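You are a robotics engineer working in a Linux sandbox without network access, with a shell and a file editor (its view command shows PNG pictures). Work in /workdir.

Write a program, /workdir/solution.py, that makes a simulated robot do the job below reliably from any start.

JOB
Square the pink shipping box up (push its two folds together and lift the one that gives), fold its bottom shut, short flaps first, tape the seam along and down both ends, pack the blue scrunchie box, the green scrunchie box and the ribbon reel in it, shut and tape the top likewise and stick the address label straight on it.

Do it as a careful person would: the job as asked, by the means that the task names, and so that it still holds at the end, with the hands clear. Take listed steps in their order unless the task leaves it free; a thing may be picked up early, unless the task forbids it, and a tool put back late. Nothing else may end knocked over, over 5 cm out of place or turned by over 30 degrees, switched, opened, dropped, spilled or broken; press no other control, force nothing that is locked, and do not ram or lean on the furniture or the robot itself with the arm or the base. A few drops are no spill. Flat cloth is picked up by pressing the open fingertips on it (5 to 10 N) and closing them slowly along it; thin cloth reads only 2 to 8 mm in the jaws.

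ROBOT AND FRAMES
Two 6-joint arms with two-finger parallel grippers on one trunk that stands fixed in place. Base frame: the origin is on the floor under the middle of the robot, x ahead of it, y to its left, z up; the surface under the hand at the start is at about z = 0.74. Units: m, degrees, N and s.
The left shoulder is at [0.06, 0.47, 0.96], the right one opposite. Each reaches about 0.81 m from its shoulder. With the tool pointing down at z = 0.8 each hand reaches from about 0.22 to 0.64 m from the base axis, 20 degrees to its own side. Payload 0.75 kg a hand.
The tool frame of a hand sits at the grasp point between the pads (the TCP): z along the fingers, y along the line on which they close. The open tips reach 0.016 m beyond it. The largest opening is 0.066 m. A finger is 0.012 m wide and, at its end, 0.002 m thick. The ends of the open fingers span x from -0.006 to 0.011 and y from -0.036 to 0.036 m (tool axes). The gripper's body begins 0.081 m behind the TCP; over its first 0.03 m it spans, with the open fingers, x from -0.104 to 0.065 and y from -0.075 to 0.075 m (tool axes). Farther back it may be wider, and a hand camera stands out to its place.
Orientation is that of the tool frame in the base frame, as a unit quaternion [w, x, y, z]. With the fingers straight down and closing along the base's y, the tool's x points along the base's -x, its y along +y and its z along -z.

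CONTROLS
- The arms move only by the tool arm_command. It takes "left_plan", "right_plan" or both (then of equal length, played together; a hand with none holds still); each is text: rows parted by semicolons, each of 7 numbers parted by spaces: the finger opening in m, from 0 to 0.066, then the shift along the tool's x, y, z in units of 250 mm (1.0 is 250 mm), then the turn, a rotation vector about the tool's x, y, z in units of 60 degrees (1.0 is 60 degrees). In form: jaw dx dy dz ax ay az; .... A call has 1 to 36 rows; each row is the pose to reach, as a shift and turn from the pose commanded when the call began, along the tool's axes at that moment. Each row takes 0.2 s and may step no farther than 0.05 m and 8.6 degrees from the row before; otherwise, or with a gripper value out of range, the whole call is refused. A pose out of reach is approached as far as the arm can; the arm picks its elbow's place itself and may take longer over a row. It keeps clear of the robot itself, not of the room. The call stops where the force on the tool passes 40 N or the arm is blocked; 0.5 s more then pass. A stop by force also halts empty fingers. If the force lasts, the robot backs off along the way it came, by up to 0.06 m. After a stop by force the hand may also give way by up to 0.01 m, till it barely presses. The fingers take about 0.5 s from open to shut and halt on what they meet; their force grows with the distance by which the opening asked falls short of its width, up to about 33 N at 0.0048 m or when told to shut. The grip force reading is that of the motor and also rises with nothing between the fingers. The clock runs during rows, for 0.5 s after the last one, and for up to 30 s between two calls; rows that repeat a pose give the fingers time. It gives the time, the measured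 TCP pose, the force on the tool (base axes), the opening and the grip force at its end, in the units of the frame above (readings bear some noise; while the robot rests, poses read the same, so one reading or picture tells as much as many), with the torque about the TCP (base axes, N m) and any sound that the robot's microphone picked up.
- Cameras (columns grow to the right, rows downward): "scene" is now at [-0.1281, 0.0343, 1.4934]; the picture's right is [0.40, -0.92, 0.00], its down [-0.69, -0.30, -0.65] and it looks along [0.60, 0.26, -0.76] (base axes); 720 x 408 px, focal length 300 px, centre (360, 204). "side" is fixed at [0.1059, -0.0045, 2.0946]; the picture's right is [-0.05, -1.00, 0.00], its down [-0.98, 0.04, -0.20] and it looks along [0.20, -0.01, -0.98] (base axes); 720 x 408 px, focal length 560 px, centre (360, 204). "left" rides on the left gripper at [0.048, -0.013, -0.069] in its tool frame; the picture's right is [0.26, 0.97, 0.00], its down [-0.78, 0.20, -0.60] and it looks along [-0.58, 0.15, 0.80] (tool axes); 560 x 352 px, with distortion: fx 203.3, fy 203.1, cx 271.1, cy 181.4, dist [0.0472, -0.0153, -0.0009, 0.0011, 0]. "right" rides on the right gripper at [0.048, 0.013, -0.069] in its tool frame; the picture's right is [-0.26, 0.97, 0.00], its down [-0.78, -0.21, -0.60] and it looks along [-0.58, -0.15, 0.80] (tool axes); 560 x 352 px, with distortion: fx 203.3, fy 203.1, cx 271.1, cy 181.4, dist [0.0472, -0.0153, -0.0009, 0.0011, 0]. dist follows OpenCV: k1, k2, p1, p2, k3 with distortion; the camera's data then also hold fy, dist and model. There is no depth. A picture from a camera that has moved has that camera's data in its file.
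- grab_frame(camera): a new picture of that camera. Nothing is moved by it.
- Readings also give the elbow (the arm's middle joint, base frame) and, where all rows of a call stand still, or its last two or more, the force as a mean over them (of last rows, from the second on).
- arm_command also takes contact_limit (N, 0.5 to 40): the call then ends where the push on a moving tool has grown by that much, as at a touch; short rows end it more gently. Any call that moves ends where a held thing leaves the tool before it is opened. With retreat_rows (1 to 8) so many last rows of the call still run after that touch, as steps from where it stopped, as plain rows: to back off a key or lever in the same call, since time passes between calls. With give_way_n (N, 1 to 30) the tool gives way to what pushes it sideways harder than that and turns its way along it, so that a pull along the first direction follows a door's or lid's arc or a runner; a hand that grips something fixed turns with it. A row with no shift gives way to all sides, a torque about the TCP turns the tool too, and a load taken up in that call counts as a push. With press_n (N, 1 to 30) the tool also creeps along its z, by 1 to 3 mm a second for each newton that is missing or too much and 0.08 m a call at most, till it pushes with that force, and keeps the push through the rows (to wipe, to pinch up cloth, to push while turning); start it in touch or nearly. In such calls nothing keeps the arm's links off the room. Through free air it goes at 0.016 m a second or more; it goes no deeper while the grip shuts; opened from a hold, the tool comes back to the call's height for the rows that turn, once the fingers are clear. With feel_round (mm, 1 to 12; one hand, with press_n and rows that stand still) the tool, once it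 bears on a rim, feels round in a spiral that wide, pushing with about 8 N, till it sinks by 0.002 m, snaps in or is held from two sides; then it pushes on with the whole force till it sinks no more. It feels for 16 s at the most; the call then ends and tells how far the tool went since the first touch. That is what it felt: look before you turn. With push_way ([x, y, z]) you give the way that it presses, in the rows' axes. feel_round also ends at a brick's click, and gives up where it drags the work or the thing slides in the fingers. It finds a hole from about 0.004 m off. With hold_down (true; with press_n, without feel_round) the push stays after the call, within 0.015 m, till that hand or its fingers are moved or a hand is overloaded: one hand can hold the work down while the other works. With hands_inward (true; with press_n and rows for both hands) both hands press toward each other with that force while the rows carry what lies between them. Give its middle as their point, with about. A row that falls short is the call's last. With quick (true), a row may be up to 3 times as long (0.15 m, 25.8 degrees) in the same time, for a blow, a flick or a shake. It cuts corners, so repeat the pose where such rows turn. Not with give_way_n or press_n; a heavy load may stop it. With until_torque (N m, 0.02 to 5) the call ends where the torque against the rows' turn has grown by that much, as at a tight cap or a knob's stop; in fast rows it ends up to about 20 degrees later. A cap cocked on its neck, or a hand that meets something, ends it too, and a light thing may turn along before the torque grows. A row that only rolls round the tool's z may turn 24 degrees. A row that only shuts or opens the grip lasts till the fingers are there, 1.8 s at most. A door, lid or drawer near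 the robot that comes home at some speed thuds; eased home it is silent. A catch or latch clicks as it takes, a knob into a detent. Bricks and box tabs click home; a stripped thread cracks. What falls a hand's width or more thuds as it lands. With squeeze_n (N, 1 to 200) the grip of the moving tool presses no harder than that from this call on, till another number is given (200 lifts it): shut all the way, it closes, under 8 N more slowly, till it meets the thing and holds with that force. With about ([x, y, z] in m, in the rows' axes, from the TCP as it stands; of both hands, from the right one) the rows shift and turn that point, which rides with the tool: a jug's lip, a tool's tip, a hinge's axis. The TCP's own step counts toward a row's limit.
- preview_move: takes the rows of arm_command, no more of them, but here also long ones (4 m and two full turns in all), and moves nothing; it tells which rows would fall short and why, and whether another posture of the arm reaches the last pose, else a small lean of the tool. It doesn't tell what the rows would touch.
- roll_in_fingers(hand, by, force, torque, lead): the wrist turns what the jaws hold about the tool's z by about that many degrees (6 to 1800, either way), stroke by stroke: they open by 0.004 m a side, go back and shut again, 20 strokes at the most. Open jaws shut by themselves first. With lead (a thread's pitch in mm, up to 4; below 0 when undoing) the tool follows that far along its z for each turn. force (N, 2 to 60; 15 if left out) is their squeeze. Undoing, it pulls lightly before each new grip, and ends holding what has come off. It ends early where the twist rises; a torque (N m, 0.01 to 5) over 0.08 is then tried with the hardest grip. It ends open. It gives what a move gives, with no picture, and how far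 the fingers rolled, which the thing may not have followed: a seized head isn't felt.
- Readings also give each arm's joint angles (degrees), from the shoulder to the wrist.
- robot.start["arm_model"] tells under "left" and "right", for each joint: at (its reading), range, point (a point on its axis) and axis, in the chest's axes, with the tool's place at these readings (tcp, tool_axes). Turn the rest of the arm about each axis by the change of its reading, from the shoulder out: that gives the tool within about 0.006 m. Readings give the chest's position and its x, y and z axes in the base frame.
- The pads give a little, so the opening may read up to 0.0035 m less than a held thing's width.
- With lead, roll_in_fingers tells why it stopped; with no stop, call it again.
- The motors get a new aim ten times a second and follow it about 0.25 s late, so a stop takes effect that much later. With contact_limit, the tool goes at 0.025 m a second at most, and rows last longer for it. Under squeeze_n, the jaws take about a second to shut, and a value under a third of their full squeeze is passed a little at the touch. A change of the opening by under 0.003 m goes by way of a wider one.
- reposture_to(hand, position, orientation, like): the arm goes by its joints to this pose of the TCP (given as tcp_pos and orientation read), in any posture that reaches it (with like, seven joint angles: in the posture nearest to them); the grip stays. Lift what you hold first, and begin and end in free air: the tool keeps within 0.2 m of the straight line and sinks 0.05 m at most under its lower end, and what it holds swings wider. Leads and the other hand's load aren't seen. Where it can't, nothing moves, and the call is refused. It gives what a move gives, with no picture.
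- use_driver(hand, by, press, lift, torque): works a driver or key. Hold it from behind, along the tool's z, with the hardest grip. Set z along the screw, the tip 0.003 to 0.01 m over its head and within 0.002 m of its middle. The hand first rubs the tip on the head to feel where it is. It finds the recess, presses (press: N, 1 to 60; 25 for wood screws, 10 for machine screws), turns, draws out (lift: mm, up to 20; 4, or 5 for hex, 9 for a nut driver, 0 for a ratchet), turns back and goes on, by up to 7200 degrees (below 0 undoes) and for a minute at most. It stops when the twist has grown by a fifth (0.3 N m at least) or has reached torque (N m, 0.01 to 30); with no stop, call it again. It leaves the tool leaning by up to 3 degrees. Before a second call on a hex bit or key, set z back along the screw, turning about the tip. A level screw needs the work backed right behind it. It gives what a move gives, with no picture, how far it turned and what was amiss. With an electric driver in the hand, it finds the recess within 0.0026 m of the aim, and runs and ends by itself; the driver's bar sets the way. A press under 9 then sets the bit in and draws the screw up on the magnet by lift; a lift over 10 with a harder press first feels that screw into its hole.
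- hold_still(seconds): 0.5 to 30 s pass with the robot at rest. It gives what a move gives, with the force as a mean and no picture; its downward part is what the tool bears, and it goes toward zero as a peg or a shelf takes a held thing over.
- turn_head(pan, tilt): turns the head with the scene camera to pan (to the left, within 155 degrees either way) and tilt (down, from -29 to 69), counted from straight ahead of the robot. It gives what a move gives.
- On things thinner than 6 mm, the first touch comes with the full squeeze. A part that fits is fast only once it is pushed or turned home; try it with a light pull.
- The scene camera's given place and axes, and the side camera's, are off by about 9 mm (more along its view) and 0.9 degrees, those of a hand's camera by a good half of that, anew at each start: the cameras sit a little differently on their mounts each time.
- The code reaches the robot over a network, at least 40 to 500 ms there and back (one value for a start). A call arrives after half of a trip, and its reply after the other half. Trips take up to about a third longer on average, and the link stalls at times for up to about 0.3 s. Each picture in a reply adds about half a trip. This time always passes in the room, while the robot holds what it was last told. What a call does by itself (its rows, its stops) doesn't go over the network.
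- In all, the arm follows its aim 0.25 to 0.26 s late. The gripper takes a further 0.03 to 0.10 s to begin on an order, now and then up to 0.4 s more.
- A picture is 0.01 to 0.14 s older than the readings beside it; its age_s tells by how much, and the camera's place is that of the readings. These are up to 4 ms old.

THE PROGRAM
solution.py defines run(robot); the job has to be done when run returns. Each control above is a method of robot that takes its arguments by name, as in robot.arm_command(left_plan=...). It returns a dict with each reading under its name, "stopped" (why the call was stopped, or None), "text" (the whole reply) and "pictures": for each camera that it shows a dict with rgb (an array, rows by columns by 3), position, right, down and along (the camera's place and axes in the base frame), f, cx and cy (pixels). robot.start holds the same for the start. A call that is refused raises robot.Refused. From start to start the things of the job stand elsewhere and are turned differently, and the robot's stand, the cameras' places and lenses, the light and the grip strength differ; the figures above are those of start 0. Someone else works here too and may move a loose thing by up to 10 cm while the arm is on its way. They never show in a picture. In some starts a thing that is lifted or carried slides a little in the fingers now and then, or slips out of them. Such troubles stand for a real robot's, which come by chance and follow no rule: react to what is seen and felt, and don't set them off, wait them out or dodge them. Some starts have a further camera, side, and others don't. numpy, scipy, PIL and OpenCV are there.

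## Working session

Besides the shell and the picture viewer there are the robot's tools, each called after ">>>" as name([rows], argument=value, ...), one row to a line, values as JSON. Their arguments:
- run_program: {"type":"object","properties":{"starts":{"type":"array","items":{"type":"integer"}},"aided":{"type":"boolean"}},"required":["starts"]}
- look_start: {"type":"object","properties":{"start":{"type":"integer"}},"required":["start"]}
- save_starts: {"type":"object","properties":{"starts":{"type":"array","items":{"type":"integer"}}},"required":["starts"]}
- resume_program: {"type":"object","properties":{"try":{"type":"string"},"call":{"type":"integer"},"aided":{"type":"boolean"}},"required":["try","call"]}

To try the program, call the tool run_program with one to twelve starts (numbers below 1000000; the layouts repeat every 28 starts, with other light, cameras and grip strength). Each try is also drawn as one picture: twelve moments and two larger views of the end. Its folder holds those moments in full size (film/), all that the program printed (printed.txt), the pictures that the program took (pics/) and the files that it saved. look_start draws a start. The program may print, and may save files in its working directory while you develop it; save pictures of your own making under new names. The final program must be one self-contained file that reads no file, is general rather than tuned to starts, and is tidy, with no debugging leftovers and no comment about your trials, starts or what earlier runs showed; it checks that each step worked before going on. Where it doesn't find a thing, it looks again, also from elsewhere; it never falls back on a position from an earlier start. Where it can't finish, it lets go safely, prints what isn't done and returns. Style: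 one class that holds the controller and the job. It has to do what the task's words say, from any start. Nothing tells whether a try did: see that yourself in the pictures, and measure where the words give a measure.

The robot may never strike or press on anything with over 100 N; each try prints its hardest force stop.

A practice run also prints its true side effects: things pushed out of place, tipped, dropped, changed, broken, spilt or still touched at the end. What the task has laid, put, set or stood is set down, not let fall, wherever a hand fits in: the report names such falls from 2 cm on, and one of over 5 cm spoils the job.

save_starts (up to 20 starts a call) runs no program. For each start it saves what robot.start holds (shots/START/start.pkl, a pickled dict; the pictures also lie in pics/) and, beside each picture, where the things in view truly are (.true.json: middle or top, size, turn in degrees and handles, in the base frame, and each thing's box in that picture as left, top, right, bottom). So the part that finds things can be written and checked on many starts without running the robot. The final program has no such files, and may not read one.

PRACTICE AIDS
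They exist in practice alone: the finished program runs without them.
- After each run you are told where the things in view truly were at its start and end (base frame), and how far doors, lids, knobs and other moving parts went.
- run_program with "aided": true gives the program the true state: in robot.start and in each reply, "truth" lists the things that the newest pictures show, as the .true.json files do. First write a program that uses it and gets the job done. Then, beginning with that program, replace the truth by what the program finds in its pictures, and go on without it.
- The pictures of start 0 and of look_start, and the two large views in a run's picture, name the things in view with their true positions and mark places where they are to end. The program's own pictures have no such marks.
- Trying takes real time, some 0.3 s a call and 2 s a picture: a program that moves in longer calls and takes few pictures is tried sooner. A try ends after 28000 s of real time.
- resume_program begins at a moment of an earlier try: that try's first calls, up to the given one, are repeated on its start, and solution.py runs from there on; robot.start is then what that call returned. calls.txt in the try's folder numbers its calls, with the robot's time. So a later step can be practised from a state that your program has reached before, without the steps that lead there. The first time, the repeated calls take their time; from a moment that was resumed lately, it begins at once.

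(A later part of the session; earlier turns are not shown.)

```bash
cd /workdir/dev; cat p0_head.py p2_ctl.py
```

```text
"""Squares, tapes, packs and labels the pink shipping box."""
import re
from functools import lru_cache
from itertools import product

import cv2
import numpy as np
from scipy.ndimage import map_coordinates
from scipy.spatial.transform import Rotation

HANDS = ("left", "right")
TABLE = 0.74
UP = np.array([0.0, 0.0, 1.0])
FREE = np.zeros(3)  # no push
OPEN = 0.066
TIP = np.array([0.0035, 0.0, 0.016])  # the fingers' end in the tool frame

# Arms: six joints (waist, shoulder, elbow, forearm roll, wrist pitch, wrist roll), in degrees.
SHOULDER = {"left": np.array([0.06, 0.47, 0.96]), "right": np.array([0.06, -0.47, 0.96])}
MIRROR = {"left": -1, "right": 1}
JOINT_LOW = np.array([-175.0, -104, 2, -175, -105, -175])
JOINT_HIGH = np.array([175.0, 70, 178, 175, 126, 175])
FLANGE = np.array([[0.0, 0, 1], [0, 1, 0], [-1, 0, 0]])
SAG = np.array([0, 0.2, 0.08, 0.55, 0.5, 0])  # degrees per N m
GIVE = np.array([0.33, 0.16, 0.08, 0.6, 0.52, 1.0])  # degrees per N m of a push with the tool
DRAG = np.array([0.2, 0.62, 0.55, 0.28, 0.34, 0.27])  # degrees by which a moving joint trails
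DRAG_PER_LOAD = np.array([0, 0.08, 0, 0, 0, 0])


class Failed(Exception):
    """A step did not work."""


class Unreachable(Failed):
    """A pose lies beyond an arm's reach."""


def vec(*parts):
    return np.array(parts, float)


def unit(v):
    v = np.asarray(v, float)
    return v / np.linalg.norm(v, axis=-1, keepdims=True)


def sin(deg):
    return np.sin(np.radians(deg))


def cos(deg):
    return np.cos(np.radians(deg))


def wrap(deg, period=360):
    return (deg + period / 2) % period - period / 2


def heading(deg):
    return vec(cos(deg), sin(deg), 0)


def bearing(v):
    return float(np.degrees(np.arctan2(v[1], v[0])))


def rx(deg):
    return np.array([[1, 0, 0], [0, cos(deg), -sin(deg)], [0, sin(deg), cos(deg)]])


def ry(deg):
    return np.array([[cos(deg), 0, sin(deg)], [0, 1, 0], [-sin(deg), 0, cos(deg)]])


def rz(deg):
    return np.array([[cos(deg), -sin(deg), 0], [sin(deg), cos(deg), 0], [0, 0, 1]])


def turned(rotvec):
    """Rotation matrix of a rotation vector in degrees."""
    return cv2.Rodrigues(np.radians(np.asarray(rotvec, float)))[0]


def turn_of(matrix):
    """Rotation vector, in degrees, of a rotation matrix."""
    return Rotation.from_matrix(matrix).as_rotvec(degrees=True)


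def tool(z, x=None, y=None):
    """Tool axes with the fingers along z and the x or the y axis as near as may be to the one given."""
    z = unit(z)
    if x is None:
        x = np.cross(y, z)
    x = unit(x - z * (z @ x))
    return np.column_stack([x, np.cross(z, x), z])


def blend(a, b, t):
    """The pose a fraction t of the way from pose a to pose b."""
    return a[0] + t * (b[0] - a[0]), a[1] @ turned(t * turn_of(a[1].T @ b[1]))


def links(hand, q):
    """Tool position and axes, elbow, wrist and joint axes of an arm."""
    side = MIRROR[hand]
    waist = rz(side * q[0])
    elbow = SHOULDER[hand] + waist @ ry(q[1]) @ vec(0.06, 0, 0.3)
    forearm = waist @ ry(q[1] + q[2] - 90)
    wrist = elbow + 0.3 * forearm[:, 0]
    pitched = forearm @ rx(side * q[3]) @ ry(q[4])
    axes = [side * UP, waist[:, 1], waist[:, 1], side * forearm[:, 0], pitched[:, 1], side * pitched[:, 0]]
    return wrist + 0.2 * pitched[:, 0], pitched @ rx(side * q[5]) @ FLANGE, elbow, wrist, np.array(axes)


def forward(hand, q):
    return links(hand, q)[:2]


def inverse(hand, p, R, like=None):
    """Joint angles for a tool pose (the solution nearest to like), or None beyond the arm's reach."""
    side, upper, fore = MIRROR[hand], np.hypot(0.06, 0.3), 0.3
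    w = p - 0.2 * R[:, 2] - SHOULDER[hand]
    d = np.linalg.norm(w)
    if not 0.05 < d < upper + fore - 2e-4:
        return None
    rise = np.degrees(np.arcsin(w[2] / d))
    q2 = 78.69 - rise - np.degrees(np.arccos((upper**2 + d * d - fore**2) / (2 * upper * d)))
    pitch = np.degrees(np.arccos((fore**2 + d * d - upper**2) / (2 * fore * d))) - rise
    m = (rz(bearing(w)) @ ry(pitch)).T @ R @ FLANGE.T
    q4, q6 = side * bearing((-m[2, 0], m[1, 0])), side * bearing((m[0, 2], m[0, 1]))
    q = vec(side * bearing(w), q2, pitch - q2 + 90, q4, np.degrees(np.arccos(np.clip(m[0, 0], -1, 1))), q6)
    if like is None:
        return q
    flipped = vec(*q[:3], wrap(q4 + 180), -q[4], wrap(q6 + 180))
    return min(q, flipped, key=lambda option: np.linalg.norm(option - like))


def within_limits(q, margin=0):
    return bool(np.all((q >= JOINT_LOW + margin) & (q <= JOINT_HIGH - margin)))


@lru_cache(maxsize=None)
def hand_points(hand, jaw):
    """Points on the hand's surface, in the tool frame."""
    def grid(x, y, z, *counts):
        return [*product(*(np.linspace(*span, count) for span, count in zip((x, y, z), counts)))]

    sections = ((0.016, -0.002, 0.009, 0.002), (0.0, -0.007, 0.013, 0.008), (-0.02, -0.016, 0.019, 0.017),
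                (-0.045, -0.033, 0.027, 0.026), (-0.07, -0.025, 0.025, 0.026))
    fingers = [(x, side * (jaw / 2 + y), z) for side in (-1, 1) for z, x0, x1, thick in sections for x in (x0, x1) for y in (0, thick)]
    camera = 0.013 * MIRROR[hand]
    return np.array(fingers + grid((-0.025, 0.022), (-0.075, 0.075), (-0.104, -0.081), 2, 7, 2)
                    + grid((-0.04, 0.025), (-0.028, 0.028), (-0.23, -0.104), 2, 2, 5)
                    + grid((-0.112, -0.05), (-0.022, 0.022), (-0.14, -0.095), 3, 2, 2)
                    + grid((0.035, 0.065), (camera - 0.012, camera + 0.012), (-0.09, -0.069), 2, 2, 2))


def gap_to(wall, points):
    """Distances of points from an upright block given as x, y, yaw, length, width and top; below 0 inside it."""
    x, y, yaw, length, width, top = wall
    beyond = np.abs((points - vec(x, y, 0)) @ rz(yaw)) - vec(length / 2, width / 2, top)
    return np.linalg.norm(np.maximum(beyond, 0), axis=-1) + np.minimum(beyond.max(-1), 0)


def joint_loads(hand, q, carried=None):
    """Torque of gravity on each joint; carried begins with a held thing's mass and its middle in the tool frame."""
    p, R, elbow, wrist, axes = links(hand, q)
    shoulder = SHOULDER[hand]
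    masses = [(0.79, shoulder + 0.65 * (elbow - shoulder), 1), (0.73, elbow + 0.63 * (wrist - elbow), 2),
              (0.8, wrist + R @ vec(-0.005, 0, 0.08), 5)]
    if carried:
        masses.append((carried[0], p + R @ carried[1], 5))
    pivots = np.array([shoulder, shoulder, elbow, wrist, wrist, wrist])
    loads = np.zeros(6)
    for mass, middle, last in masses:
        arm = middle - pivots
        loads[:last + 1] += (9.81 * mass * (arm[:, 0] * axes[:, 1] - arm[:, 1] * axes[:, 0]))[:last + 1]
    return loads



def joint_efforts(hand, q, force, point):
    """Torque that each joint needs to push with this force at a point given in the tool frame."""
    p, R, elbow, wrist, axes = links(hand, q)
    pivots = np.array([SHOULDER[hand], SHOULDER[hand], elbow, wrist, wrist, wrist])
    return (np.cross(p + R @ point - pivots, force) * axes).sum(1)
class Packer:
    def __init__(self, robot):
        self.robot = robot
        self.last = robot.start
        self.offset = {h: np.zeros(6) for h in HANDS}  # true joint angles less the readings
        self.trim = {h: np.zeros((2, 6)) for h in HANDS}  # learnt lag of each joint, going down and up
        self.way = {h: np.zeros(6) for h in HANDS}  # which way each joint last went, -1 to 1
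        self.carried = {h: None for h in HANDS}
        self.jaw = {h: OPEN for h in HANDS}
        self.force = {h: FREE for h in HANDS}  # the push that the tool is to exert
        self.contact = {h: TIP for h in HANDS}  # where it does so, in the tool frame
        self.joints = {h: self.read_joints(h) for h in HANDS}  # true angles aimed at
        self.sent = {h: self.read_pose(h) for h in HANDS}  # the pose that the robot was told
        self.unsure = set(HANDS)  # hands whose told pose is not exactly known
        self.heard = []
        self.error = {"left": np.zeros(12), "right": np.zeros(12), "scene": np.zeros(6)}  # see View.correct
        self.grey = {}
        self.things = {}  # name: x, y and yaw
        self.walls = {"table": [(0.5, 0, 0, 2, 2, TABLE)], "platform": [(-0.11, 0, 0, 0.6, 2, 0.838)]}  # see gap_to
        self.edges = None  # the table's near x and left y
        self.leaflet = 0.53  # nothing tall stands nearer than this
        self.box = None  # the opened box's middle (x, y) and yaw

    # ------------------------------------------------------------------ arm control

    def read_joints(self, hand):
        """The joint angles as read; the tool's pose gives them with less noise."""
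        q = np.delete(np.array(self.last[hand + "_joint angles"], float), 2)
        steady = inverse(hand, *self.read_pose(hand), q)
        return steady if steady is not None and np.abs(steady - q).max() < 0.6 else q

    def read_pose(self, hand):
        w, x, y, z = self.last[hand + "_orientation"]
        return vec(*self.last[hand + "_tcp_pos"]), Rotation.from_quat([x, y, z, w]).as_matrix()

    def here(self, hand):
        """Where the tool truly is."""
        q = self.read_joints(hand)
        p, R = forward(hand, q + self.offset[hand])
        return p + self.read_pose(hand)[0] - forward(hand, q)[0], R

    def aim(self, hand):
        return forward(hand, self.joints[hand])

    def short(self, hand):
        """How far the tool lies off its aim: what it touches pushes it this way."""
        return self.here(hand)[0] - self.aim(hand)[0]

    def width(self, hand):
        return self.last[hand + "_gripper_width"]

    def command_for(self, hand, q, way, force):
        """The pose to ask for so that the soft joints come to the true angles q, and push with that force."""
        loads = joint_loads(hand, q, self.carried[hand])
        down, up = self.trim[hand]
        lag = SAG * loads - way * (DRAG + DRAG_PER_LOAD * np.abs(loads)) + (up + down + way * (up - down)) / 2
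        asked = q - self.offset[hand] - lag + GIVE * joint_efforts(hand, q, force, self.contact[hand])
        asked[2] = max(asked[2], 14.0)
        return forward(hand, asked)

    def reach(self, hand, p, R, like=None):
        q = inverse(hand, p, R, like)
        if q is None or not within_limits(q - self.offset[hand]):
            raise Unreachable(f"the {hand} hand cannot reach {np.round(p, 3)}")
        return q

    def play(self, tracks, **options):
        """Runs tracks (hand: list of true joint angles, opening and push) together. False if the robot stopped."""
        count = max(len(track) for track in tracks.values())
        state = {h: (self.sent[h], self.joints[h], self.way[h]) for h in tracks}
        rows = []
        for k in range(count):
            goal, parts = {}, 1
            for hand, track in tracks.items():
                q, jaw, force = track[min(k, len(track) - 1)]
                pose, before, way = state[hand][:3]
                way = np.clip(way + 6 * (q - before) / DRAG, -1, 1)
                goal[hand] = (self.command_for(hand, q, way, force), q, way, jaw, force)
                parts = max(parts, np.linalg.norm(goal[hand][0][0] - pose[0]) / 0.048,
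                            np.linalg.norm(turn_of(pose[1].T @ goal[hand][0][1])) / 8.4)
            parts = int(np.ceil(parts))
            for i in range(1, parts + 1):
                rows.append({h: (blend(state[h][0], goal[h][0], i / parts), *goal[h][1:]) for h in tracks})
            state = goal
        calls = int(np.ceil(len(rows) / 36))
        for k in range(calls):
            if not self.send(rows[k * len(rows) // calls:(k + 1) * len(rows) // calls], options):
                return False
        return True

    def send(self, rows, options):
        plans = {}
        for hand in rows[0]:
            p0, R0 = self.sent[hand]
            numbers = [(jaw, *(R0.T @ (p - p0) / 0.25), *(turn_of(R0.T @ R) / 60))
                       for (p, R), _, _, jaw, _ in (row[hand] for row in rows)]
            plans[hand + "_plan"] = "; ".join(" ".join(f"{x:.5f}" for x in row) for row in numbers)
        self.last = self.robot.arm_command(**plans, **options)
        for hand in rows[0]:
            self.sent[hand], self.joints[hand], self.way[hand], self.jaw[hand], self.force[hand] = rows[-1][hand]
        self.heard += re.findall(r"\w+", " ".join(re.findall(r"heard:(.*)", self.last["text"])))
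        astray = [h for h in rows[0] if np.linalg.norm(self.short(h)) > 0.008 and f"{h} hand out of reach" in self.last["text"]]
        for hand in rows[0] if self.last["stopped"] else astray:
            self.joints[hand] = self.read_joints(hand) + self.offset[hand]
            self.way[hand], self.force[hand] = np.zeros(6), FREE
            self.sent[hand] = self.read_pose(hand)
            self.unsure.add(hand)
        return not self.last["stopped"] and not astray

    def lines(self, ways, speed, turn):
        """Tracks for straight lines through (position, axes, opening, push); None or left out means unchanged."""
        now = {h: (*self.aim(h), self.jaw[h], self.force[h]) for h in ways}
        q = {h: self.joints[h] for h in ways}
        tracks = {h: [] for h in ways}
        for k in range(max(len(way) for way in ways.values())):
            goal, steps = {}, 1
            for hand, way in ways.items():
                given = (*(way[k] if k < len(way) else ()), None, None, None, None)
                goal[hand] = tuple(old if new is None else new for old, new in zip(now[hand], given))
                steps = max(steps, np.linalg.norm(goal[hand][0] - now[hand][0]) / (0.2 * speed),
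                            np.linalg.norm(goal[hand][3] - now[hand][3]) / 4,
                            np.linalg.norm(turn_of(now[hand][1].T @ goal[hand][1])) / (0.2 * turn))
            steps = int(np.ceil(steps - 1e-6))
            for hand in ways:
                for i in range(1, steps + 1):
                    q[hand] = self.reach(hand, *blend(now[hand], goal[hand], i / steps), q[hand])
                    tracks[hand].append((q[hand], goal[hand][2], now[hand][3] + i / steps * (goal[hand][3] - now[hand][3])))
            now = goal
        return tracks

    def go(self, left=None, right=None, speed=0.15, turn=36, **options):
        ways = {h: w if isinstance(w, list) else [w] for h, w in zip(HANDS, (left, right)) if w}
        return self.play(self.lines(ways, speed, turn), **options)

    def move(self, hand, p=None, R=None, jaw=None, **options):
        return self.go(**{hand: (p, R, jaw)}, **options)

    def shift(self, hand, by, **options):
        return self.move(hand, self.aim(hand)[0] + by, **options)

    def grip(self, hand, jaw, **options):
        return self.play({hand: [(self.joints[hand], jaw, self.force[hand])] * 2}, **options)

    def learn(self, *hands):
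        """After a move through free air: takes what each joint still lags into its trim."""
        for hand in hands:
            error = np.clip(self.read_joints(hand) + self.offset[hand] - self.joints[hand], -0.6, 0.6)
            self.trim[hand][0] += 0.6 * error * (self.way[hand] < -0.9)
            self.trim[hand][1] += 0.6 * error * (self.way[hand] > 0.9)

    def wait(self, seconds):
        self.last = self.robot.hold_still(seconds=seconds)

    def jump(self, hand, q):
        """Lets the robot go to these joint angles by itself, which also makes the told pose known."""
        way = np.clip(6 * (q - self.joints[hand]) / DRAG, -1, 1)
        pose = self.command_for(hand, q, way, FREE)
        x, y, z, w = Rotation.from_matrix(pose[1]).as_quat()
        try:
            self.last = self.robot.reposture_to(hand=hand, position=pose[0].tolist(),
                                                orientation=[float(v) for v in (w, x, y, z)],
                                                like=np.insert(q - self.offset[hand], 2, 0).tolist())
        except self.robot.Refused:
            return False
        self.sent[hand], self.joints[hand], self.way[hand], self.force[hand] = pose, q, way, FREE
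        self.unsure.discard(hand)
        return True

    # ------------------------------------------------------------------ ways through the room

    def room(self, hand, p, R, jaw=None, ignore=()):
        """How far the hand in this pose keeps from everything."""
        points = p + hand_points(hand, self.jaw[hand] if jaw is None else jaw) @ R.T
        if self.carried[hand]:
            points = np.vstack([points, p + self.carried[hand][2] @ R.T])
        x, y, z = points.T
        gaps = [gap_to(wall, points) for name, walls in self.walls.items() if name not in ignore for wall in walls]
        return float(np.min([*gaps, np.max([0.8 * (self.leaflet - x) + 0.5 * (z - TABLE), y - 0.06, z - 1.01], axis=0)]))

    def fits(self, hand, poses, raised=False, jaw=None, ignore=(), stretch=0.58):
        """The least room along these poses; below 0 also where the arm cannot follow them with ease."""
        try:
            q, least = self.posture(hand, *poses[0][:2], raised), 1.0
            for p, R, *_ in poses:
                before, q = q, self.reach(hand, p, R, q)
                far = np.linalg.norm(p - 0.2 * R[:, 2] - SHOULDER[hand])
                if far > stretch or np.abs(q - before).max() > 100 or not within_limits(q, 7) or abs(q[4]) < 6:
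                    return -1.0
                least = min(least, self.room(hand, p, R, jaw, ignore))
            return least
        except Unreachable:
            return -1.0

    def posture(self, hand, p, R, raised=False):
        """Joint angles for a pose, with the wrist bent down or raised."""
        return self.reach(hand, p, R, vec(0, 0, 0, 0, -1e6 if raised else 1e6, 0))

    def sweep(self, hand, *postures):
        """The track through these joint angles with all joints turning evenly."""
        track, start = [], self.joints[hand]
        for q in postures:
            steps = int((np.abs(q - start) / (4.5, 4.5, 4.5, 7, 7, 8)).max()) + 1
            track += [(start + (q - start) * (i + 1) / steps, self.jaw[hand], FREE) for i in range(steps)]
            start = q
        return track

    def route(self, hand, goal):
        """A track to the joint angles goal that keeps clear of everything, rising on the way as far as needed."""
        ends = [(*forward(hand, q), q) for q in (self.joints[hand], goal)]
        rooms = [self.room(hand, p, R) for p, R, _ in ends]
        options = []
        for rise in np.arange(0, 0.29, 0.04):
            for inward in (0, 0.5):
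                level = min(p[2] for p, _, _ in ends) + rise
                over = [inverse(hand, p + max(level - p[2], 0) * (UP + inward * unit((SHOULDER[hand] - p) * (1, 1, 0))), R, q)
                        for p, R, q in ends]
                if any(q is None or not within_limits(q - self.offset[hand]) for q in over):
                    continue
                track = self.sweep(hand, *over, goal)
                spare = 1.0
                for q, *_ in track:
                    p, R = forward(hand, q)
                    needed = min(0.025, *(room + 0.3 * np.linalg.norm(p - end[0]) for room, end in zip(rooms, ends)))
                    spare = min(spare, self.room(hand, p, R) - needed)
                if spare > -0.003:
                    return track
                options.append((spare, len(options), track))
        return max(options)[2] if options else self.sweep(hand, goal)

    def travel(self, **goals):
        """Takes hands through free air to these joint angles."""
        for attempt in range(3):
            for hand in self.unsure & set(goals):
                self.jump(hand, self.read_joints(hand) + self.offset[hand] - vec(0, 1, 0, 0, 0, 0))
            self.play({hand: self.route(hand, q) for hand, q in goals.items()})
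            off = {hand: np.abs(self.read_joints(hand) + self.offset[hand] - q) for hand, q in goals.items()}
            for hand in goals:
                if np.linalg.norm(self.short(hand)) < 0.01 and hand not in self.unsure and off[hand].max() > 25:
                    self.jump(hand, goals[hand])
            if all(np.linalg.norm(self.here(hand)[0] - forward(hand, q)[0]) < 0.012 for hand, q in goals.items()):
                return self.learn(*goals)
            self.unsure.update(goals)
        raise Failed("an arm does not get where it is sent")

    def park(self, *hands):
        """Takes hands out of the scene camera's view of the table."""
        self.travel(**{h: self.posture(h, vec(0.27, -0.39 * MIRROR[h] - 0.02, 1.08), tool(-UP, x=vec(-1, 0, 0))) for h in hands})
```

```bash
cd /workdir/dev; cat p1_see.py
```

```text
# ---------------------------------------------------------------------- shapes

LONG, SHORT, CARD, FLAP = 0.21, 0.15, 0.0035, 0.075
CORNERS = np.array([[i, j, k] for i in (0, 1) for j in (0, 1) for k in (0, 1)], float)


def block(origin, *edges):
    return origin + CORNERS @ np.array(edges)


def brick(x, y, yaw, length, width, height, foot=TABLE):
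    u, v = length * heading(yaw), width * heading(yaw + 90)
    return block(vec(x, y, foot) - u / 2 - v / 2, u, v, height * UP)


def drum(x, y, radius, height, foot=TABLE):
    ring = np.array([vec(x, y, foot) + radius * heading(angle) for angle in range(0, 360, 15)])
    return np.vstack([ring, ring + height * UP])


def carton(front, e, inward, skew, bottom=(0, 0, 0, 0), top=(0, 0, 0, 0)):
    """The plates of the box. front is the middle of the front wall's inner face, e runs along that wall,
    skew is the angle between the walls; the flaps' angles go front, right, back, left."""
    axis = -np.cross(e, inward)
    side = SHORT * (cos(skew) * e + sin(skew) * inward)
    corners = [front - LONG / 2 * e, front + LONG / 2 * e, front + LONG / 2 * e + side, front - LONG / 2 * e + side]
    plates = []
    for k, start in enumerate(corners):
        run = corners[(k + 1) % 4] - start
        along = unit(run)
        out = np.cross(axis, along)
        half = 0.0445 if k % 2 else 0.048
        plates.append(block(start - half * axis, run, 2 * half * axis, CARD * out))
        for way, angle in ((-axis, bottom[k]), (axis, top[k])):
            plates.append(block(start + half * way + 0.003 * along, run - 0.006 * along,
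                                FLAP * (cos(angle) * way - sin(angle) * out), CARD * (sin(angle) * way + cos(angle) * out)))
    return plates


def flat_top(x, y, yaw):
    """The upper layer of the flat box whose middle lies here: the lower one is too dark to count."""
    e, n = heading(yaw), heading(yaw + 90)
    left, crease, right = (vec(x, y, z) + s * e for s, z in ((-0.18, 0.7458), (-0.03, 0.7522), (0.18, 0.7522)))
    return [block(a + inset * e - half * n, b - a - 2 * inset * e, 2 * half * n, -0.002 * UP)
            for a, b, wall, flaps in ((left, crease, 0.0445, 0.1208), (crease, right, 0.048, 0.123))
            for inset, half in ((0, wall), (0.0035, flaps))]


def lying_carton(place):
    """The opened box on its front wall, whose middle, yaw and skew are given."""
    return carton(vec(*place[:2], TABLE + CARD), heading(place[2]), UP, place[3])


def standing_carton(place, upright, flaps=(0, 0, 0, 0)):
    """The box with this middle, yaw and skew, upright on its shut bottom or upside down on its open top;
    flaps are the angles of the upper ones: near, right, far and left."""
    e, n = heading(place[2]), heading(place[2] + 90)
    inward = -n if upright else n
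    front = vec(*place[:2], 0.7905 if upright else 0.863) - SHORT / 2 * (cos(place[3]) * e + sin(place[3]) * inward)
    if upright:
        return carton(front, e, inward, place[3], (90,) * 4, np.array(flaps)[[2, 1, 0, 3]])
    return carton(front, e, inward, place[3], flaps)


def footprint(name, place):
    """Upright blocks (see gap_to) that enclose a thing."""
    parts = {"flat box": [(0, 0, 0.36, 0.246, 0.753)], "reel": [(0, 0, 0.052, 0.052, 0.767)],
             "label": [(0.052, 0, 0.118, 0.12, 0.816), (0, 0, 0.06, 0.076, 0.817)],
             "gun": [(0.035, 0.008, 0.104, 0.104, 0.798), (-0.089, -0.017, 0.13, 0.026, 0.783), (0.12, -0.03, 0.07, 0.06, 0.798)]}
    return [(*(place[:2] + (rz(place[2]) @ vec(u, v, 0))[:2]), place[2], length, width, top)
            for u, v, length, width, top in parts.get(name, [(0, 0, 0.105, 0.052, 0.774)])]


def fingertips(p, R):
    """The ends of the open fingers of a tool in this pose."""
    return [p + np.array([(x, side * (0.0325 + y), 0.016 - d) for d in (0, 0.028)
                          for x in (-0.0013 - 0.2 * d, 0.0085 + 0.24 * d) for y in (0, 0.0017 + 0.34 * d)]) @ R.T
            for side in (-1, 1)]


def scrunchie_box(place):
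    return [brick(*place[:3], 0.105, 0.052, 0.034)]


def ribbon(place):
    return [drum(*place[:2], 0.0245, 0.025, TABLE + 0.002)]


def label(place):
    return [brick(*place[:3], 0.06, 0.076, 0.0003, 0.8157)]


def gun_handle(place):
    x, y, _ = vec(*place[:2], 0) - 0.089 * heading(place[2]) - 0.017 * heading(place[2] + 90)
    return [brick(x, y, place[2], 0.128, 0.021, 0.023, 0.7575)]


def gun_roll(place):
    x, y, _ = vec(*place[:2], 0) + 0.035 * heading(place[2]) + 0.008 * heading(place[2] + 90)
    return [drum(x, y, 0.0535, 0.048, 0.745)]


# ---------------------------------------------------------------------- pictures


def ramp(x, low, high):
    return np.clip((x - low) / (high - low), 0, 1)


def pink(r, b, light):
    return ramp(r, 0.17, 0.3) * ramp(r, 0.95, 0.8) * ramp(b, -0.17, -0.07) * ramp(b, 0.45, 0.33) * ramp(light, 0.1, 0.2)


def blue(r, b, light):
    return ramp(r, -0.3, -0.55) * ramp(b, -0.05, 0.08) * ramp(light, 0.08, 0.16)


def green(r, b, light):
    return ramp(r + b, -0.25, -0.42) * ramp(r, -0.04, -0.12) * ramp(b, -0.08, -0.17) * ramp(light, 0.12, 0.22)


def purple(r, b, light):
    return ramp(b, 0.2, 0.4) * ramp(r, 0.05, 0.2) * ramp(b - r, -0.05, 0.08) * ramp(light, 0.1, 0.18)


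def red(r, b, light):
    return ramp(r, 0.7, 0.95) * ramp(b, -0.45, -0.3) * ramp(b, 0.45, 0.3) * ramp(light, 0.06, 0.12)


def amber(r, b, light):
    return ramp(r, 0.15, 0.3) * ramp(b, -0.35, -0.6) * ramp(light, 0.08, 0.16)


def white(r, b, light):
    return ramp(light, 0.55, 0.8) * ramp(np.hypot(r, b), 0.25, 0.15)


def dark(r, b, light):
    return ramp(light, 0.5, 0.35) * ramp(r, 0.25, 0.1)


class View:
    """A picture with its camera; colours are counted against that of the table."""

    def __init__(self, name, picture, joints=None):
        self.name, self.joints = name, joints
        self.rgb = cv2.GaussianBlur(picture["rgb"].astype(np.float32), (0, 0), 0.6)
        self.given = vec(*picture["position"]), np.column_stack([picture[k] for k in ("right", "down", "along")])
        self.position, self.axes = self.given
        self.focal = vec(picture["f"], picture.get("fy", picture["f"]))
        self.centre = vec(picture["cx"], picture["cy"]) - 0.5
        self.dist = picture.get("dist", np.zeros(5))
        self.grey = np.full(3, 160.0)

    def correct(self, error):
        """Sets the camera's true place: error holds a hand's joint offsets, then the mount's shift (mm) and turn."""
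        position, axes = self.given
        if self.joints is None:
            self.position, self.axes = position + axes @ error[:3] / 1000, axes @ turned(error[3:])
            return
        p, R = forward(self.name, self.joints)
        true_p, true_R = forward(self.name, self.joints + error[:6])
        self.position = true_p + true_R @ (R.T @ (position - p) + error[6:9] / 1000)
        self.axes = true_R @ turned(error[9:]) @ R.T @ axes

    def bend(self, x, y):
        k1, k2, p1, p2, k3 = self.dist
        r2 = np.minimum(x * x + y * y, 3.5)
        return 1 + r2 * (k1 + r2 * (k2 + r2 * k3)), 2 * p1 * x * y + p2 * (r2 + 2 * x * x), p1 * (r2 + 2 * y * y) + 2 * p2 * x * y

    def project(self, points):
        x, y, z = np.moveaxis((points - self.position) @ self.axes, -1, 0)
        x, y = x / np.maximum(z, 1e-4), y / np.maximum(z, 1e-4)
        scale, dx, dy = self.bend(x, y)
        return self.centre + self.focal * np.stack([x * scale + dx, y * scale + dy], -1)

    def rays(self, pixels):
        x0, y0 = x, y = np.moveaxis((pixels - self.centre) / self.focal, -1, 0)
        for _ in range(6):
            scale, dx, dy = self.bend(x, y)
            x, y = (x0 - dx) / scale, (y0 - dy) / scale
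        return unit(np.stack([x, y, np.ones_like(x)], -1) @ self.axes.T)

    def shows(self, pixels, margin=1):
        return np.all((pixels >= margin) & (pixels <= vec(*self.rgb.shape[1::-1]) - 1 - margin), axis=-1)

    def colours(self, pixels):
        """Colours at these pixels; black beyond the picture."""
        at = np.moveaxis(pixels, -1, 0)[::-1]
        found = np.stack([map_coordinates(self.rgb[..., k], at, order=1, mode="nearest") for k in range(3)], -1)
        return found * self.shows(pixels)[..., None] / self.grey

    def share(self, hue, points):
        """How much each of these points of the room looks like the hue, 0 to 1."""
        return like(hue, self.colours(self.project(points)))

    def search(self, layers, region, yaws):
        """The place and yaw within region (x from, x to, y from, y to) where a pattern fits best, and how well.
        Each layer is a hue, a height, and a function that weighs the places along and across the pattern."""
        step, half = 0.004, 55
        xs, ys = (np.arange(low - half * step, high + half * step, step) for low, high in (region[:2], region[2:]))
        grid = np.stack(np.meshgrid(xs, ys, 0, indexing="ij"), -1)[:, :, 0]
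        shares = [self.share(hue, grid + level * UP).astype(np.float32) for hue, level, _ in layers]
        around = step * np.stack(np.meshgrid(*[np.arange(-half, half + 1)] * 2, 0, indexing="ij"), -1)[:, :, 0]
        best = (-1.0, None)
        for yaw in yaws:
            score = 0
            for share, (_, _, pattern) in zip(shares, layers):
                weights = pattern(around @ heading(yaw), around @ heading(yaw + 90))
                score = score + cv2.filter2D(share, -1, weights.astype(np.float32))[half:-half, half:-half]
            i, j = np.unravel_index(np.argmax(score), score.shape)
            if score[i, j] > best[0]:
                best = float(score[i, j]), vec(xs[i + half], ys[j + half], yaw)
        return best[1], best[0] / len(layers)

    def table_edges(self):
        """The x of the table's near edge, or of where the robot hides it, and the y of its left edge."""
        xs, ys = np.arange(0.16, 0.47, 0.004), np.arange(0.08, 0.42, 0.004)
        colours = self.colours(self.project(np.stack(np.meshgrid(xs, ys, TABLE, indexing="ij"), -1)[:, :, 0]))
        bare = like(lambda r, b, light: (np.hypot(r, b) < 0.13) & (light > 0.42), colours)
        left = ys[np.flatnonzero(bare.mean(0) > 0.15).max(initial=0)]
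        return xs[np.argmax(bare[:, ys <= left].mean(1) > 0.2)], left

    def table_grey(self):
        """The colour of the bare table in this picture."""
        spots = np.stack(np.meshgrid(np.arange(0.26, 0.6, 0.008), np.arange(-0.5, 0.3, 0.008), TABLE), -1).reshape(-1, 3)
        found = self.colours(self.project(spots)) * self.grey + 4
        found = found[found.min(1) > 0.6 * np.percentile(found.min(1), 95)]
        tints = np.log(found[:, [0, 2]] / found[:, 1:2])
        middle = np.zeros(2)
        for radius in (0.22, 0.15, 0.1, 0.06):
            near = np.linalg.norm(tints - middle, axis=1) < radius
            middle = np.median(tints[near], axis=0) if near.any() else middle
        return found[near] - 4

    def outline(self, solids, others=(), spacing=3.0, clear=3.5):
        """Points on the outline of convex solids against the background, each as two corners' numbers and the
        fraction between them, with its pixel and the outward direction there; others may stand in the way."""
        cones, samples, first = [], [], 0
        for number, solid in enumerate([*solids, *others]):
            rays = solid - self.position
            frame = tool(unit(rays).sum(0), x=self.axes[:, 0] + 0.37 * self.axes[:, 1])
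            local = rays @ frame
            hull = cv2.convexHull((1e3 * local[:, :2] / np.maximum(local[:, 2:], 1e-4)).astype(np.float32), returnPoints=False)[:, 0]
            a, b = hull, np.roll(hull, -1)
            walls = unit(np.cross(rays[a], rays[b]))
            cones.append(walls * np.sign(walls @ frame[:, 2])[:, None])
            if number < len(solids):
                counts = np.rint(np.linalg.norm(unit(rays[a]) - unit(rays[b]), axis=1) * self.focal[0] / spacing + 0.3)
                samples += [(first + i, first + j, (k + 0.5) / count, *wall)
                            for i, j, count, wall in zip(a, b, counts.astype(int), cones[-1]) for k in range(count)]
                first += len(solid)
        samples = np.array(samples).reshape(-1, 6)
        points = on_edges(solids, samples)
        pixels = self.project(points)
        corners = np.vstack(solids)
        run = self.project(points + 1e-4 * unit(corners[samples[:, 1].astype(int)] - corners[samples[:, 0].astype(int)])) - pixels
        outward = unit(run[:, ::-1] * (1, -1) + 1e-12)
        outward *= np.sign(((self.project(points - 1e-4 * samples[:, 3:]) - pixels) * outward).sum(1))[:, None]

        def covered(step, which):
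            rays = self.rays(pixels + step * outward)
            return np.any([np.all(rays @ walls.T > 0, axis=1) for walls in which], axis=0)

        free = self.shows(pixels, 5) & (unit(points - self.position) @ self.axes[:, 2] > 0.5)
        free &= ~covered(0.15, cones) & ~covered(clear, cones) & covered(-2.5, cones[:len(solids)])
        return samples[free, :3], pixels[free], outward[free]

    def edges(self, hue, solids, reach, others=()):
        """Looks across the solids' outline, up to reach pixels away, for where the hue ends.
        Gives the outline's points for which it is found, the pixels there, the directions, and how many lay open to view."""
        samples, pixels, outward = self.outline(solids, others)
        steps = np.arange(-reach - 4, reach + 4.1, 0.5)
        lines = pixels[:, None] + steps[:, None] * outward[:, None]
        colours = self.colours(lines)
        shares = like(hue, colours)
        count = len(steps) - 16
        inner = sum(shares[:, k:k + count] for k in range(2, 7)) / 5
        outer = sum(shares[:, k:k + count] for k in range(10, 15)) / 5
        score = inner - outer + 0.2 * (shares[:, 7:7 + count] - shares[:, 9:9 + count])
        best = np.argmax(score - 0.15 * np.abs(steps[8:-8]) / reach, axis=1)
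        rows = np.arange(len(best))
        window = colours[rows[:, None], best[:, None] + np.arange(17)]
        inside, outside = window[:, :4].mean(1), window[:, -4:].mean(1)
        good = (inner - outer)[rows, best] > 0.6
        good &= self.shows(lines[rows, best + 16]) & ((hue is white) | (outside.mean(1) > 0.4))
        across = inside - outside if hue in (white, dark) else np.cross(np.cross(outside, inside), outside)
        mix = ((window - outside[:, None]) * across[:, None]).sum(2) / (((inside - outside) * across).sum(1)[:, None] + 1e-9)
        shift = 0.5 * (np.clip(mix[:, 3:14], -0.2, 1.2).sum(1) - 5.5)
        found = pixels + (steps[best + 8] + shift)[:, None] * outward
        middle = len(steps) // 2
        hidden = colours[:, middle - 8:middle + 9].mean(2).min(1) < 0.3
        tried = len(good) if hue in (white, dark) else max((good | ~hidden).sum(), 0.25 * len(good))
        return samples[good], found[good], outward[good], tried


def like(hue, colours):
    c = colours + 0.025
    return hue(np.log(c[..., 0] / c[..., 1]), np.log(c[..., 2] / c[..., 1]), colours.mean(-1))


def patch(length, width, ahead=0.0, aside=0.0, inner=1.0, outer=-1.0):
    """A pattern for View.search: a rectangle, and a border of 0.02 m round it."""
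    def weights(u, v):
        beyond = np.maximum(np.abs(u - ahead) - length / 2, np.abs(v - aside) - width / 2)
        inside, border = beyond < 0, (beyond > 0.003) & (beyond < 0.023)
        return inner * inside / inside.sum() + outer * border / border.sum()
    return weights


ITEMS = ("blue box", "green box", "reel")
PACKING = (30, 0.023)  # a hand's lean on an item, and how far off the middle it holds it
HOLDS = (PACKING, (15, 0.012), (0, 0), (44, 0.023), (30, 0.04))
FLAT_PLACE = np.array([0.395, -0.18, -79.0])  # the best place to open the box
STANDING_PLACE = np.array([0.38, -0.13, -75.0])
# For each thing: how to search for it (layers, region, yaws, least score) and the parts to fit.
THINGS = {
    "flat box": ([(pink, 0.75, patch(0.36, 0.246))], (0.22, 0.62, -0.5, 0.12), range(-140, -39, 5), 0.45,
                 [(pink, lambda place: flat_top(*place[:3]))]),
    "blue box": ([(blue, 0.764, patch(0.11, 0.06))], (0.18, 0.68, -0.4, 0.38), range(0, 180, 10), 0.3, [(blue, scrunchie_box)]),
    "green box": ([(green, 0.764, patch(0.11, 0.06))], (0.18, 0.68, -0.4, 0.38), range(0, 180, 10), 0.3, [(green, scrunchie_box)]),
    "reel": ([(purple, 0.76, patch(0.05, 0.05))], (0.18, 0.68, -0.4, 0.38), [0], 0.25, [(purple, ribbon)]),
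    "gun": ([(red, 0.775, patch(0.13, 0.026, -0.089, -0.017)), (red, 0.795, patch(0.055, 0.055, 0.035, 0.008)),
             (amber, 0.793, patch(0.06, 0.06, 0.035, 0.008, -0.5, 1))], (0.28, 0.62, -0.72, -0.28), range(-30, 55, 4), 0.3,
            [(red, gun_handle), (amber, gun_roll)]),
    "label": ([(white, 0.816, patch(0.06, 0.076)), (dark, 0.816, patch(0.06, 0.076, 0, 0, 0, 1)),
               (dark, 0.815, patch(0.05, 0.1, 0.07, 0, 1, 0))], (0.3, 0.7, -0.1, 0.33), range(-50, 55, 5), 0.45, [(white, label)]),
}


def on_edges(solids, samples):
    corners = np.vstack(solids)
    a, b = corners[samples[:, 0].astype(int)], corners[samples[:, 1].astype(int)]
    return a + samples[:, 2:3] * (b - a)


def fit(terms, guess, spread, reaches=(12, 6, 3, 2), cameras=None, others=()):
    """Moves some numbers, each within about its spread, till outlines lie on the edges in pictures.
    Each term is a view, a hue and a function that makes solids of the numbers; cameras, if given, sets the views'
    cameras from them. Gives the numbers, their uncertainty, and for each term the share of its outline that agrees."""
    guess, spread = np.asarray(guess, float), np.asarray(spread, float)
    x = np.zeros(len(guess))

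    def solids(x):
        if cameras:
            cameras(guess + x * spread)
        made = {shape: shape(guess + x * spread) for shape in {term[2] for term in terms}}
        return [made[term[2]] for term in terms]

    def misses(x):
        return [((term[0].project(on_edges(shape, samples)) - found) * outward).sum(1)
                for term, shape, (samples, found, outward, _) in zip(terms, solids(x), seen)]

    for reach in reaches:
        seen = [view.edges(hue, shape, reach, others) for (view, hue, _), shape in zip(terms, solids(x))]
        for step in range(4):
            miss = np.concatenate(misses(x))
            if step % 2 == 0:
                slope = np.column_stack([(np.concatenate(misses(x + 1e-3 * d)) - miss) / 1e-3 for d in np.eye(len(x))])
            weight = 0.25 / (max(0.6, reach / (2 + step))**2 + miss**2)
            normal = slope.T @ (slope * weight[:, None]) + np.eye(len(x))
            x = x - np.linalg.solve(normal, slope.T @ (weight * miss) + x)
    agree = np.array([(np.abs(miss) < 1.3).sum() / max(edges[3], 8) for miss, edges in zip(misses(x), seen)])
    return guess + x * spread, spread * np.sqrt(np.diag(np.linalg.inv(normal))), agree
```

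```bash
cd /workdir/dev; cat p3_look.py p4_items.py
```

```text
    # ------------------------------------------------------------------ looking

    def look(self, camera):
        picture = self.robot.grab_frame(camera=camera)["pictures"][camera]
        view = View(camera, picture, None if camera == "scene" else self.read_joints(camera))
        view.correct(self.error[camera])
        if camera not in self.grey:
            self.grey[camera] = np.median(view.table_grey(), axis=0)
        view.grey = self.grey[camera]
        return view

    def put_on_map(self, name, place):
        self.things[name], self.walls[name] = place, footprint(name, place)
        for x, y, yaw, length, width, _ in self.walls[name] if name in (*ITEMS, "flat box") else ():
            corners = brick(x, y, yaw, length, width, 0)
            self.leaflet = max(self.leaflet, corners[corners[:, 1] < -0.02, 0].max(initial=0) + 0.005)

    def find(self, name, view):
        """Searches a view for a thing, and notes its place."""
        layers, region, yaws, least, parts = THINGS[name]
        guess, score = view.search(layers, region, yaws)
        if score >= least:
            reaches = (4, 3, 2) if view.name == "scene" else (12, 6, 3, 2)
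            self.put_on_map(name, fit([(view, *part) for part in parts], guess, (0.008, 0.008, 6), reaches)[0])
        return score >= least

    def confirm(self, name, view):
        """Measures a thing from near by, where it was last seen or wherever the view shows it."""
        for attempt in range(2):
            place, doubt, agree = fit([(view, *part) for part in THINGS[name][4]], self.things[name], (0.01, 0.01, 6), (16, 8, 4, 2))
            if agree.mean() > 0.25 and doubt[:2].max() < 0.002 and (name == "reel" or doubt[2] < 2):
                self.put_on_map(name, place)
                return True
            if attempt or not self.find(name, view):
                return False

    def survey(self, *names):
        """Finds things with the scene camera; for what that misses, the hands' cameras look from above."""
        view = self.look("scene")
        missing = [name for name in names if not self.find(name, view)]
        if missing:
            self.park(*HANDS)
            view = self.look("scene")
            missing = [name for name in missing if not self.find(name, view)]
        for hand, x, y in (("left", 0.28, 0.2), ("left", 0.42, 0.1), ("right", 0.28, -0.15), ("right", 0.42, -0.4)):
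            if missing:
                self.travel(**{hand: self.posture(hand, vec(x, y, 1.04), tool(-UP, x=vec(-1, 0, 0)))})
                near = self.look(hand)
                missing = [name for name in missing if not self.find(name, near)]
                self.park(hand)
        if missing:
            raise Failed("cannot find the " + " and the ".join(missing))
        return view

    def viewpoints(self, hand, target, count):
        """Postures, as unlike each other as may be, from which the hand's camera sees the flat box."""
        options = []
        for tilt, way, far, roll in product((8, 25, 42, 55), range(0, 360, 30), (0.24, 0.32, 0.4), range(0, 360, 30)):
            along = sin(tilt) * heading(way) - cos(tilt) * UP
            R = tool(along, x=heading(roll)) @ ry(10)
            p = target - far * along - R @ vec(0.048, 0, -0.069)
            q = inverse(hand, p, R)
            if (q is not None and 0.86 < p[2] < 1.12 and abs(q[3]) < 95 and 20 < q[4] < 112 and abs(q[5]) < 150
                    and 28 < q[2] < 130 and p[0] > 0.24 and MIRROR[hand] * p[1] < 0.12 and self.room(hand, p, R) > 0.06):
                options.append(q)
        options = np.array(options)
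        chosen = [options[np.argmin(options[:, 5])]]
        while len(chosen) < count:
            apart = np.linalg.norm((options[:, None] - chosen) * (2, 2, 1.5, 1, 1.3, 0.7), axis=2).min(1)
            chosen.append(options[np.argmax(apart)])
        return sorted(chosen, key=lambda q: q[5])

    def calibrate(self):
        """Works out how far the joints and cameras are off, from pictures of the flat box and the fingertips."""
        views = [self.look("scene")]
        before = self.things["flat box"]
        for hand in HANDS:
            for q in self.viewpoints(hand, vec(*before[:2], TABLE), 7):
                self.travel(**{hand: q})
                views.append(self.look(hand))
            self.park(hand)
            own = [view for view in views if view.name == hand]
            self.grey[hand] = np.median(np.vstack([view.table_grey() for view in own]), axis=0)
            for view in own:
                view.grey = self.grey[hand]
        self.survey("flat box")
        if np.abs((self.things["flat box"] - before) / (0.003, 0.003, 0.8)).max() > 1:
            raise Failed("the flat box was moved while the cameras measured it")
        part = {"left": slice(3, 15), "right": slice(15, 27), "scene": slice(27, 33)}

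        def cameras(x):
            for view in views:
                view.correct(x[part[view.name]])

        def tips(view):
            return lambda x: fingertips(*forward(view.name, view.joints + x[part[view.name]][:6]))

        terms = [(view, *THINGS["flat box"][4][0]) for view in views] + [(view, dark, tips(view)) for view in views[1:]]
        arm = (1.2, 0.7, 0.7, 3, 1.3, 1.3, 4, 4, 9, 0.5, 0.5, 0.5)
        x, _, agree = fit(terms, (*before, *np.zeros(30)), (0.012, 0.012, 1.5, *arm, *arm, 6, 6, 10, 0.6, 0.6, 0.6),
                          (36, 28, 20, 12, 6, 3, 2), cameras)
        if min(np.median(agree[1:8]), np.median(agree[8:15])) < 0.35:
            raise Failed("the cameras' pictures of the flat box do not agree")
        self.error = {camera: x[numbers] for camera, numbers in part.items()}
        for hand in HANDS:
            self.joints[hand] = self.joints[hand] + self.error[hand][:6] - self.offset[hand]
            self.offset[hand] = self.error[hand][:6]

    def take_stock(self):
        """Maps the table and all that lies on it."""
        view = self.survey(*THINGS)
        self.edges = view.table_edges()
        self.walls["dresser"] = [(0.76, self.edges[1] + 0.43, 0, 0.8, 0.8, 0.865), (0.84, self.edges[1] + 0.46, 0, 0.8, 0.8, 1.33)]

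    def see_box(self, shape, guess, spread, cameras=("scene",)):
        """Fits the opened box, given by its place and further numbers; searches round the guess if it is not there."""
        views = [self.look(camera) for camera in cameras]
        best = None
        for shift in sorted(product((0, -1, 1), repeat=3), key=lambda s: np.abs(s).sum()):
            start = vec(*guess)
            start[:3] += np.multiply(shift, (0.06, 0.06, 22))
            x, _, agree = fit([(view, pink, shape) for view in views], start, spread, (12, 8, 5, 3, 2))
            if best is None or agree.mean() > best[1]:
                best = x, agree.mean()
            if best[1] > 0.6:
                break
        if best[1] < 0.3:
            raise Failed("the box does not look as it should")
        return best[0]

    # ------------------------------------------------------------------ the things to pack

    def item_grip(self, name, place, side, hold, tilt):
        """Pose of a hand that holds an item across, leans over toward the bearing side and tilts across that."""
        m, (lean, off) = heading(side), hold
        R = turned(tilt * m) @ tool(-cos(lean) * UP - sin(lean) * m, x=m)
        tip = vec(*place[:2], 0.753) if name == "reel" else vec(*place[:2], 0.76 - 0.00025 * abs(tilt)) - off * m
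        return tip - R @ TIP, R

    def item_grips(self, hand, name, place, holds, least=0.004):
        """The grips (side, hold, tilt) with which a hand can take an item at a place, each after its merit, best first."""
        found = []
        for side, hold in product(range(0, 360, 30) if name == "reel" else (place[2], place[2] + 180), holds):
            for tilt in (0,) if name == "reel" else (0, -7, 7, -15, 15):
                p, R = self.item_grip(name, place, side, hold, tilt)
                room = self.fits(hand, [(p, R), (p + 0.06 * UP, R)], jaw=OPEN, ignore=(name, "table"), stretch=0.585)
                if room > least:
                    twist = abs(self.posture(hand, p, R)[5])
                    found.append((min(room, 0.02) - 2e-5 * twist - 1e-3 * HOLDS.index(hold) - 3e-4 * abs(tilt), (side, hold, tilt)))
                if room > 0.012:
                    break
        return sorted(found, reverse=True)

    def in_the_way(self, name, place):
        """Whether an item lies where the box is worked on, or where the left hand cannot take it for packing."""
        corners = brick(*footprint(name, place)[0][:5], 0)
        return np.any((corners[:, 1] < 0.05) & (corners[:, 0] < 0.54)) or not self.item_grips("left", name, place, [PACKING])

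    def free_spots(self, name, low):
        """Free places for an item on the table to the left of y = low, those that leave most room for others first."""
        near, left = self.edges
        spots = []
        for x, y, yaw in product(np.arange(near + 0.032, 0.5, 0.012), np.arange(low + 0.028, left - 0.025, 0.012),
                                 [0] if name == "reel" else (0, 90, 45, 135)):
            _, _, _, length, width, _ = footprint(name, vec(x, y, yaw))[0]
            rim = np.array([(u * length, v * width, 0) for u, v in product((-0.5, -0.25, 0, 0.25, 0.5), (-0.5, 0, 0.5))])
            rim = vec(x, y, 0.745) + rim @ rz(yaw).T
            gap = min(gap_to(wall, rim).min() for other, walls in self.walls.items() if other not in (name, "table") for wall in walls)
            if gap > 0.015 and rim[:, 0].min() > near + 0.004 and low < rim[:, 1].min() and rim[:, 1].max() < left - 0.008:
                spots.append((rim[:, 0].max() - 0.6 * min(rim[:, 1].min(), low + 0.07) - 0.5 * min(gap, 0.04), x, y, yaw))
        return [vec(*spot[1:]) for spot in sorted(spots)]

    def plan_removal(self, name, low):
        """A hand, a grip, and a place left of y = low with the grip there; the right hand only brings an item nearer to the left."""
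        was = self.things[name]
        settled = [other for other in ITEMS if other != name and other in self.things and not self.in_the_way(other, self.things[other])]
        hand = "left" if self.item_grips("left", name, was, HOLDS, -0.005) else "right"
        spots = self.free_spots(name, low if hand == "left" else -0.06)
        options = []
        for merit, grip in self.item_grips(hand, name, was, HOLDS, -0.005)[:3]:
            for spot in spots:
                ends = self.item_grips(hand, name, spot, grip[1:2])
                later = ends and self.item_grips("left", name, spot, [PACKING])
                if later:
                    self.put_on_map(name, spot)
                    if not any(self.in_the_way(other, self.things[other]) for other in settled):
                        worth = min(merit, 0.006) + min(ends[0][0], later[0][0], 0.006) - 1e-4 * abs(later[0][1][2])
                        options.append((worth, -len(options), (hand, grip, spot, ends[0][1])))
                    self.put_on_map(name, was)
                    if options and options[-1][0] == min(merit, 0.006) + 0.006:
                        break
        return max(options)[2] if options else None

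    def take_item(self, hand, name, grip):
        """Takes an item and lifts it a little."""
        seen = self.things[name]
        p, R = self.item_grip(name, seen, *grip)
        self.jaw[hand] = OPEN
        self.travel(**{hand: self.posture(hand, p + 0.06 * UP, R)})
        if not self.confirm(name, self.look(hand)) or np.linalg.norm(self.things[name][:2] - seen[:2]) > 0.015:
            raise Failed(f"the {name} is no longer where it was")
        side = grip[0] + (0 if name == "reel" else wrap(self.things[name][2] - grip[0], 180))
        p, R = self.item_grip(name, self.things[name], side, *grip[1:])
        self.move(hand, p + 0.03 * UP, R, speed=0.08)
        self.learn(hand)
        if not self.move(hand, p, speed=0.05) or self.short(hand)[2] > 0.005 or not self.clasp(hand, 0.03, 0.06):
            self.go(**{hand: [(None, None, OPEN)] * 2 + [(p + 0.06 * UP,)]})
            raise Failed(f"the fingers missed the {name}")
        level = self.item_grip(name, self.things[name], side, grip[1], 0)
        body = brick(*footprint(name, self.things[name])[0][:5], 0.034)
        self.carried[hand] = 0.04, TIP, (body - level[0]) @ level[1]
        del self.things[name], self.walls[name]
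        self.carry(hand, name, [(p + 0.05 * UP,)], speed=0.08)

    def clasp(self, hand, thinnest, thickest):
        """Shuts the fingers; true if they hold something of the right width."""
        self.grip(hand, 0)
        if not thinnest < self.width(hand) < thickest:
            self.grip(hand, 0)
        return thinnest < self.width(hand) < thickest

    def carry(self, hand, name, way, **options):
        width = self.width(hand)
        if not self.go(**{hand: way}, **options) or self.width(hand) < 0.5 * width:
            raise Failed(f"the {name} did not stay in the {hand} hand, or it met something")

    def remove(self, name, hand, grip, spot, end_grip):
        self.take_item(hand, name, grip)
        p, R = self.item_grip(name, spot, *end_grip)
        p = p + 0.0006 * abs(end_grip[2]) * UP
        self.travel(**{hand: self.posture(hand, p + 0.05 * UP, R)})
        self.carry(hand, name, [(p + 0.012 * UP,), (p + 0.0005 * UP,)], speed=0.05)
        self.grip(hand, OPEN)
        self.carried[hand] = None
        self.shift(hand, 0.06 * UP, speed=0.1)
        self.put_on_map(name, spot)
        if hand == "right":
            self.park(hand)

    def clear_table(self):
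        """Moves the things to pack out of the way, to where the left hand can take them later."""
        moved = set()
        for _ in range(6):
            names = [name for name in ITEMS if name not in moved and self.in_the_way(name, self.things[name])]
            names.sort(key=lambda name: (name == "reel", -self.things[name][1]))
            plans = ((name, self.plan_removal(name, low)) for low in (0.054, 0.03) for name in names)
            name, plan = next(((name, plan) for name, plan in plans if plan), (None, None))
            if not plan:
                return
            self.remove(name, *plan)
            if plan[0] == "left":
                moved.add(name)
```

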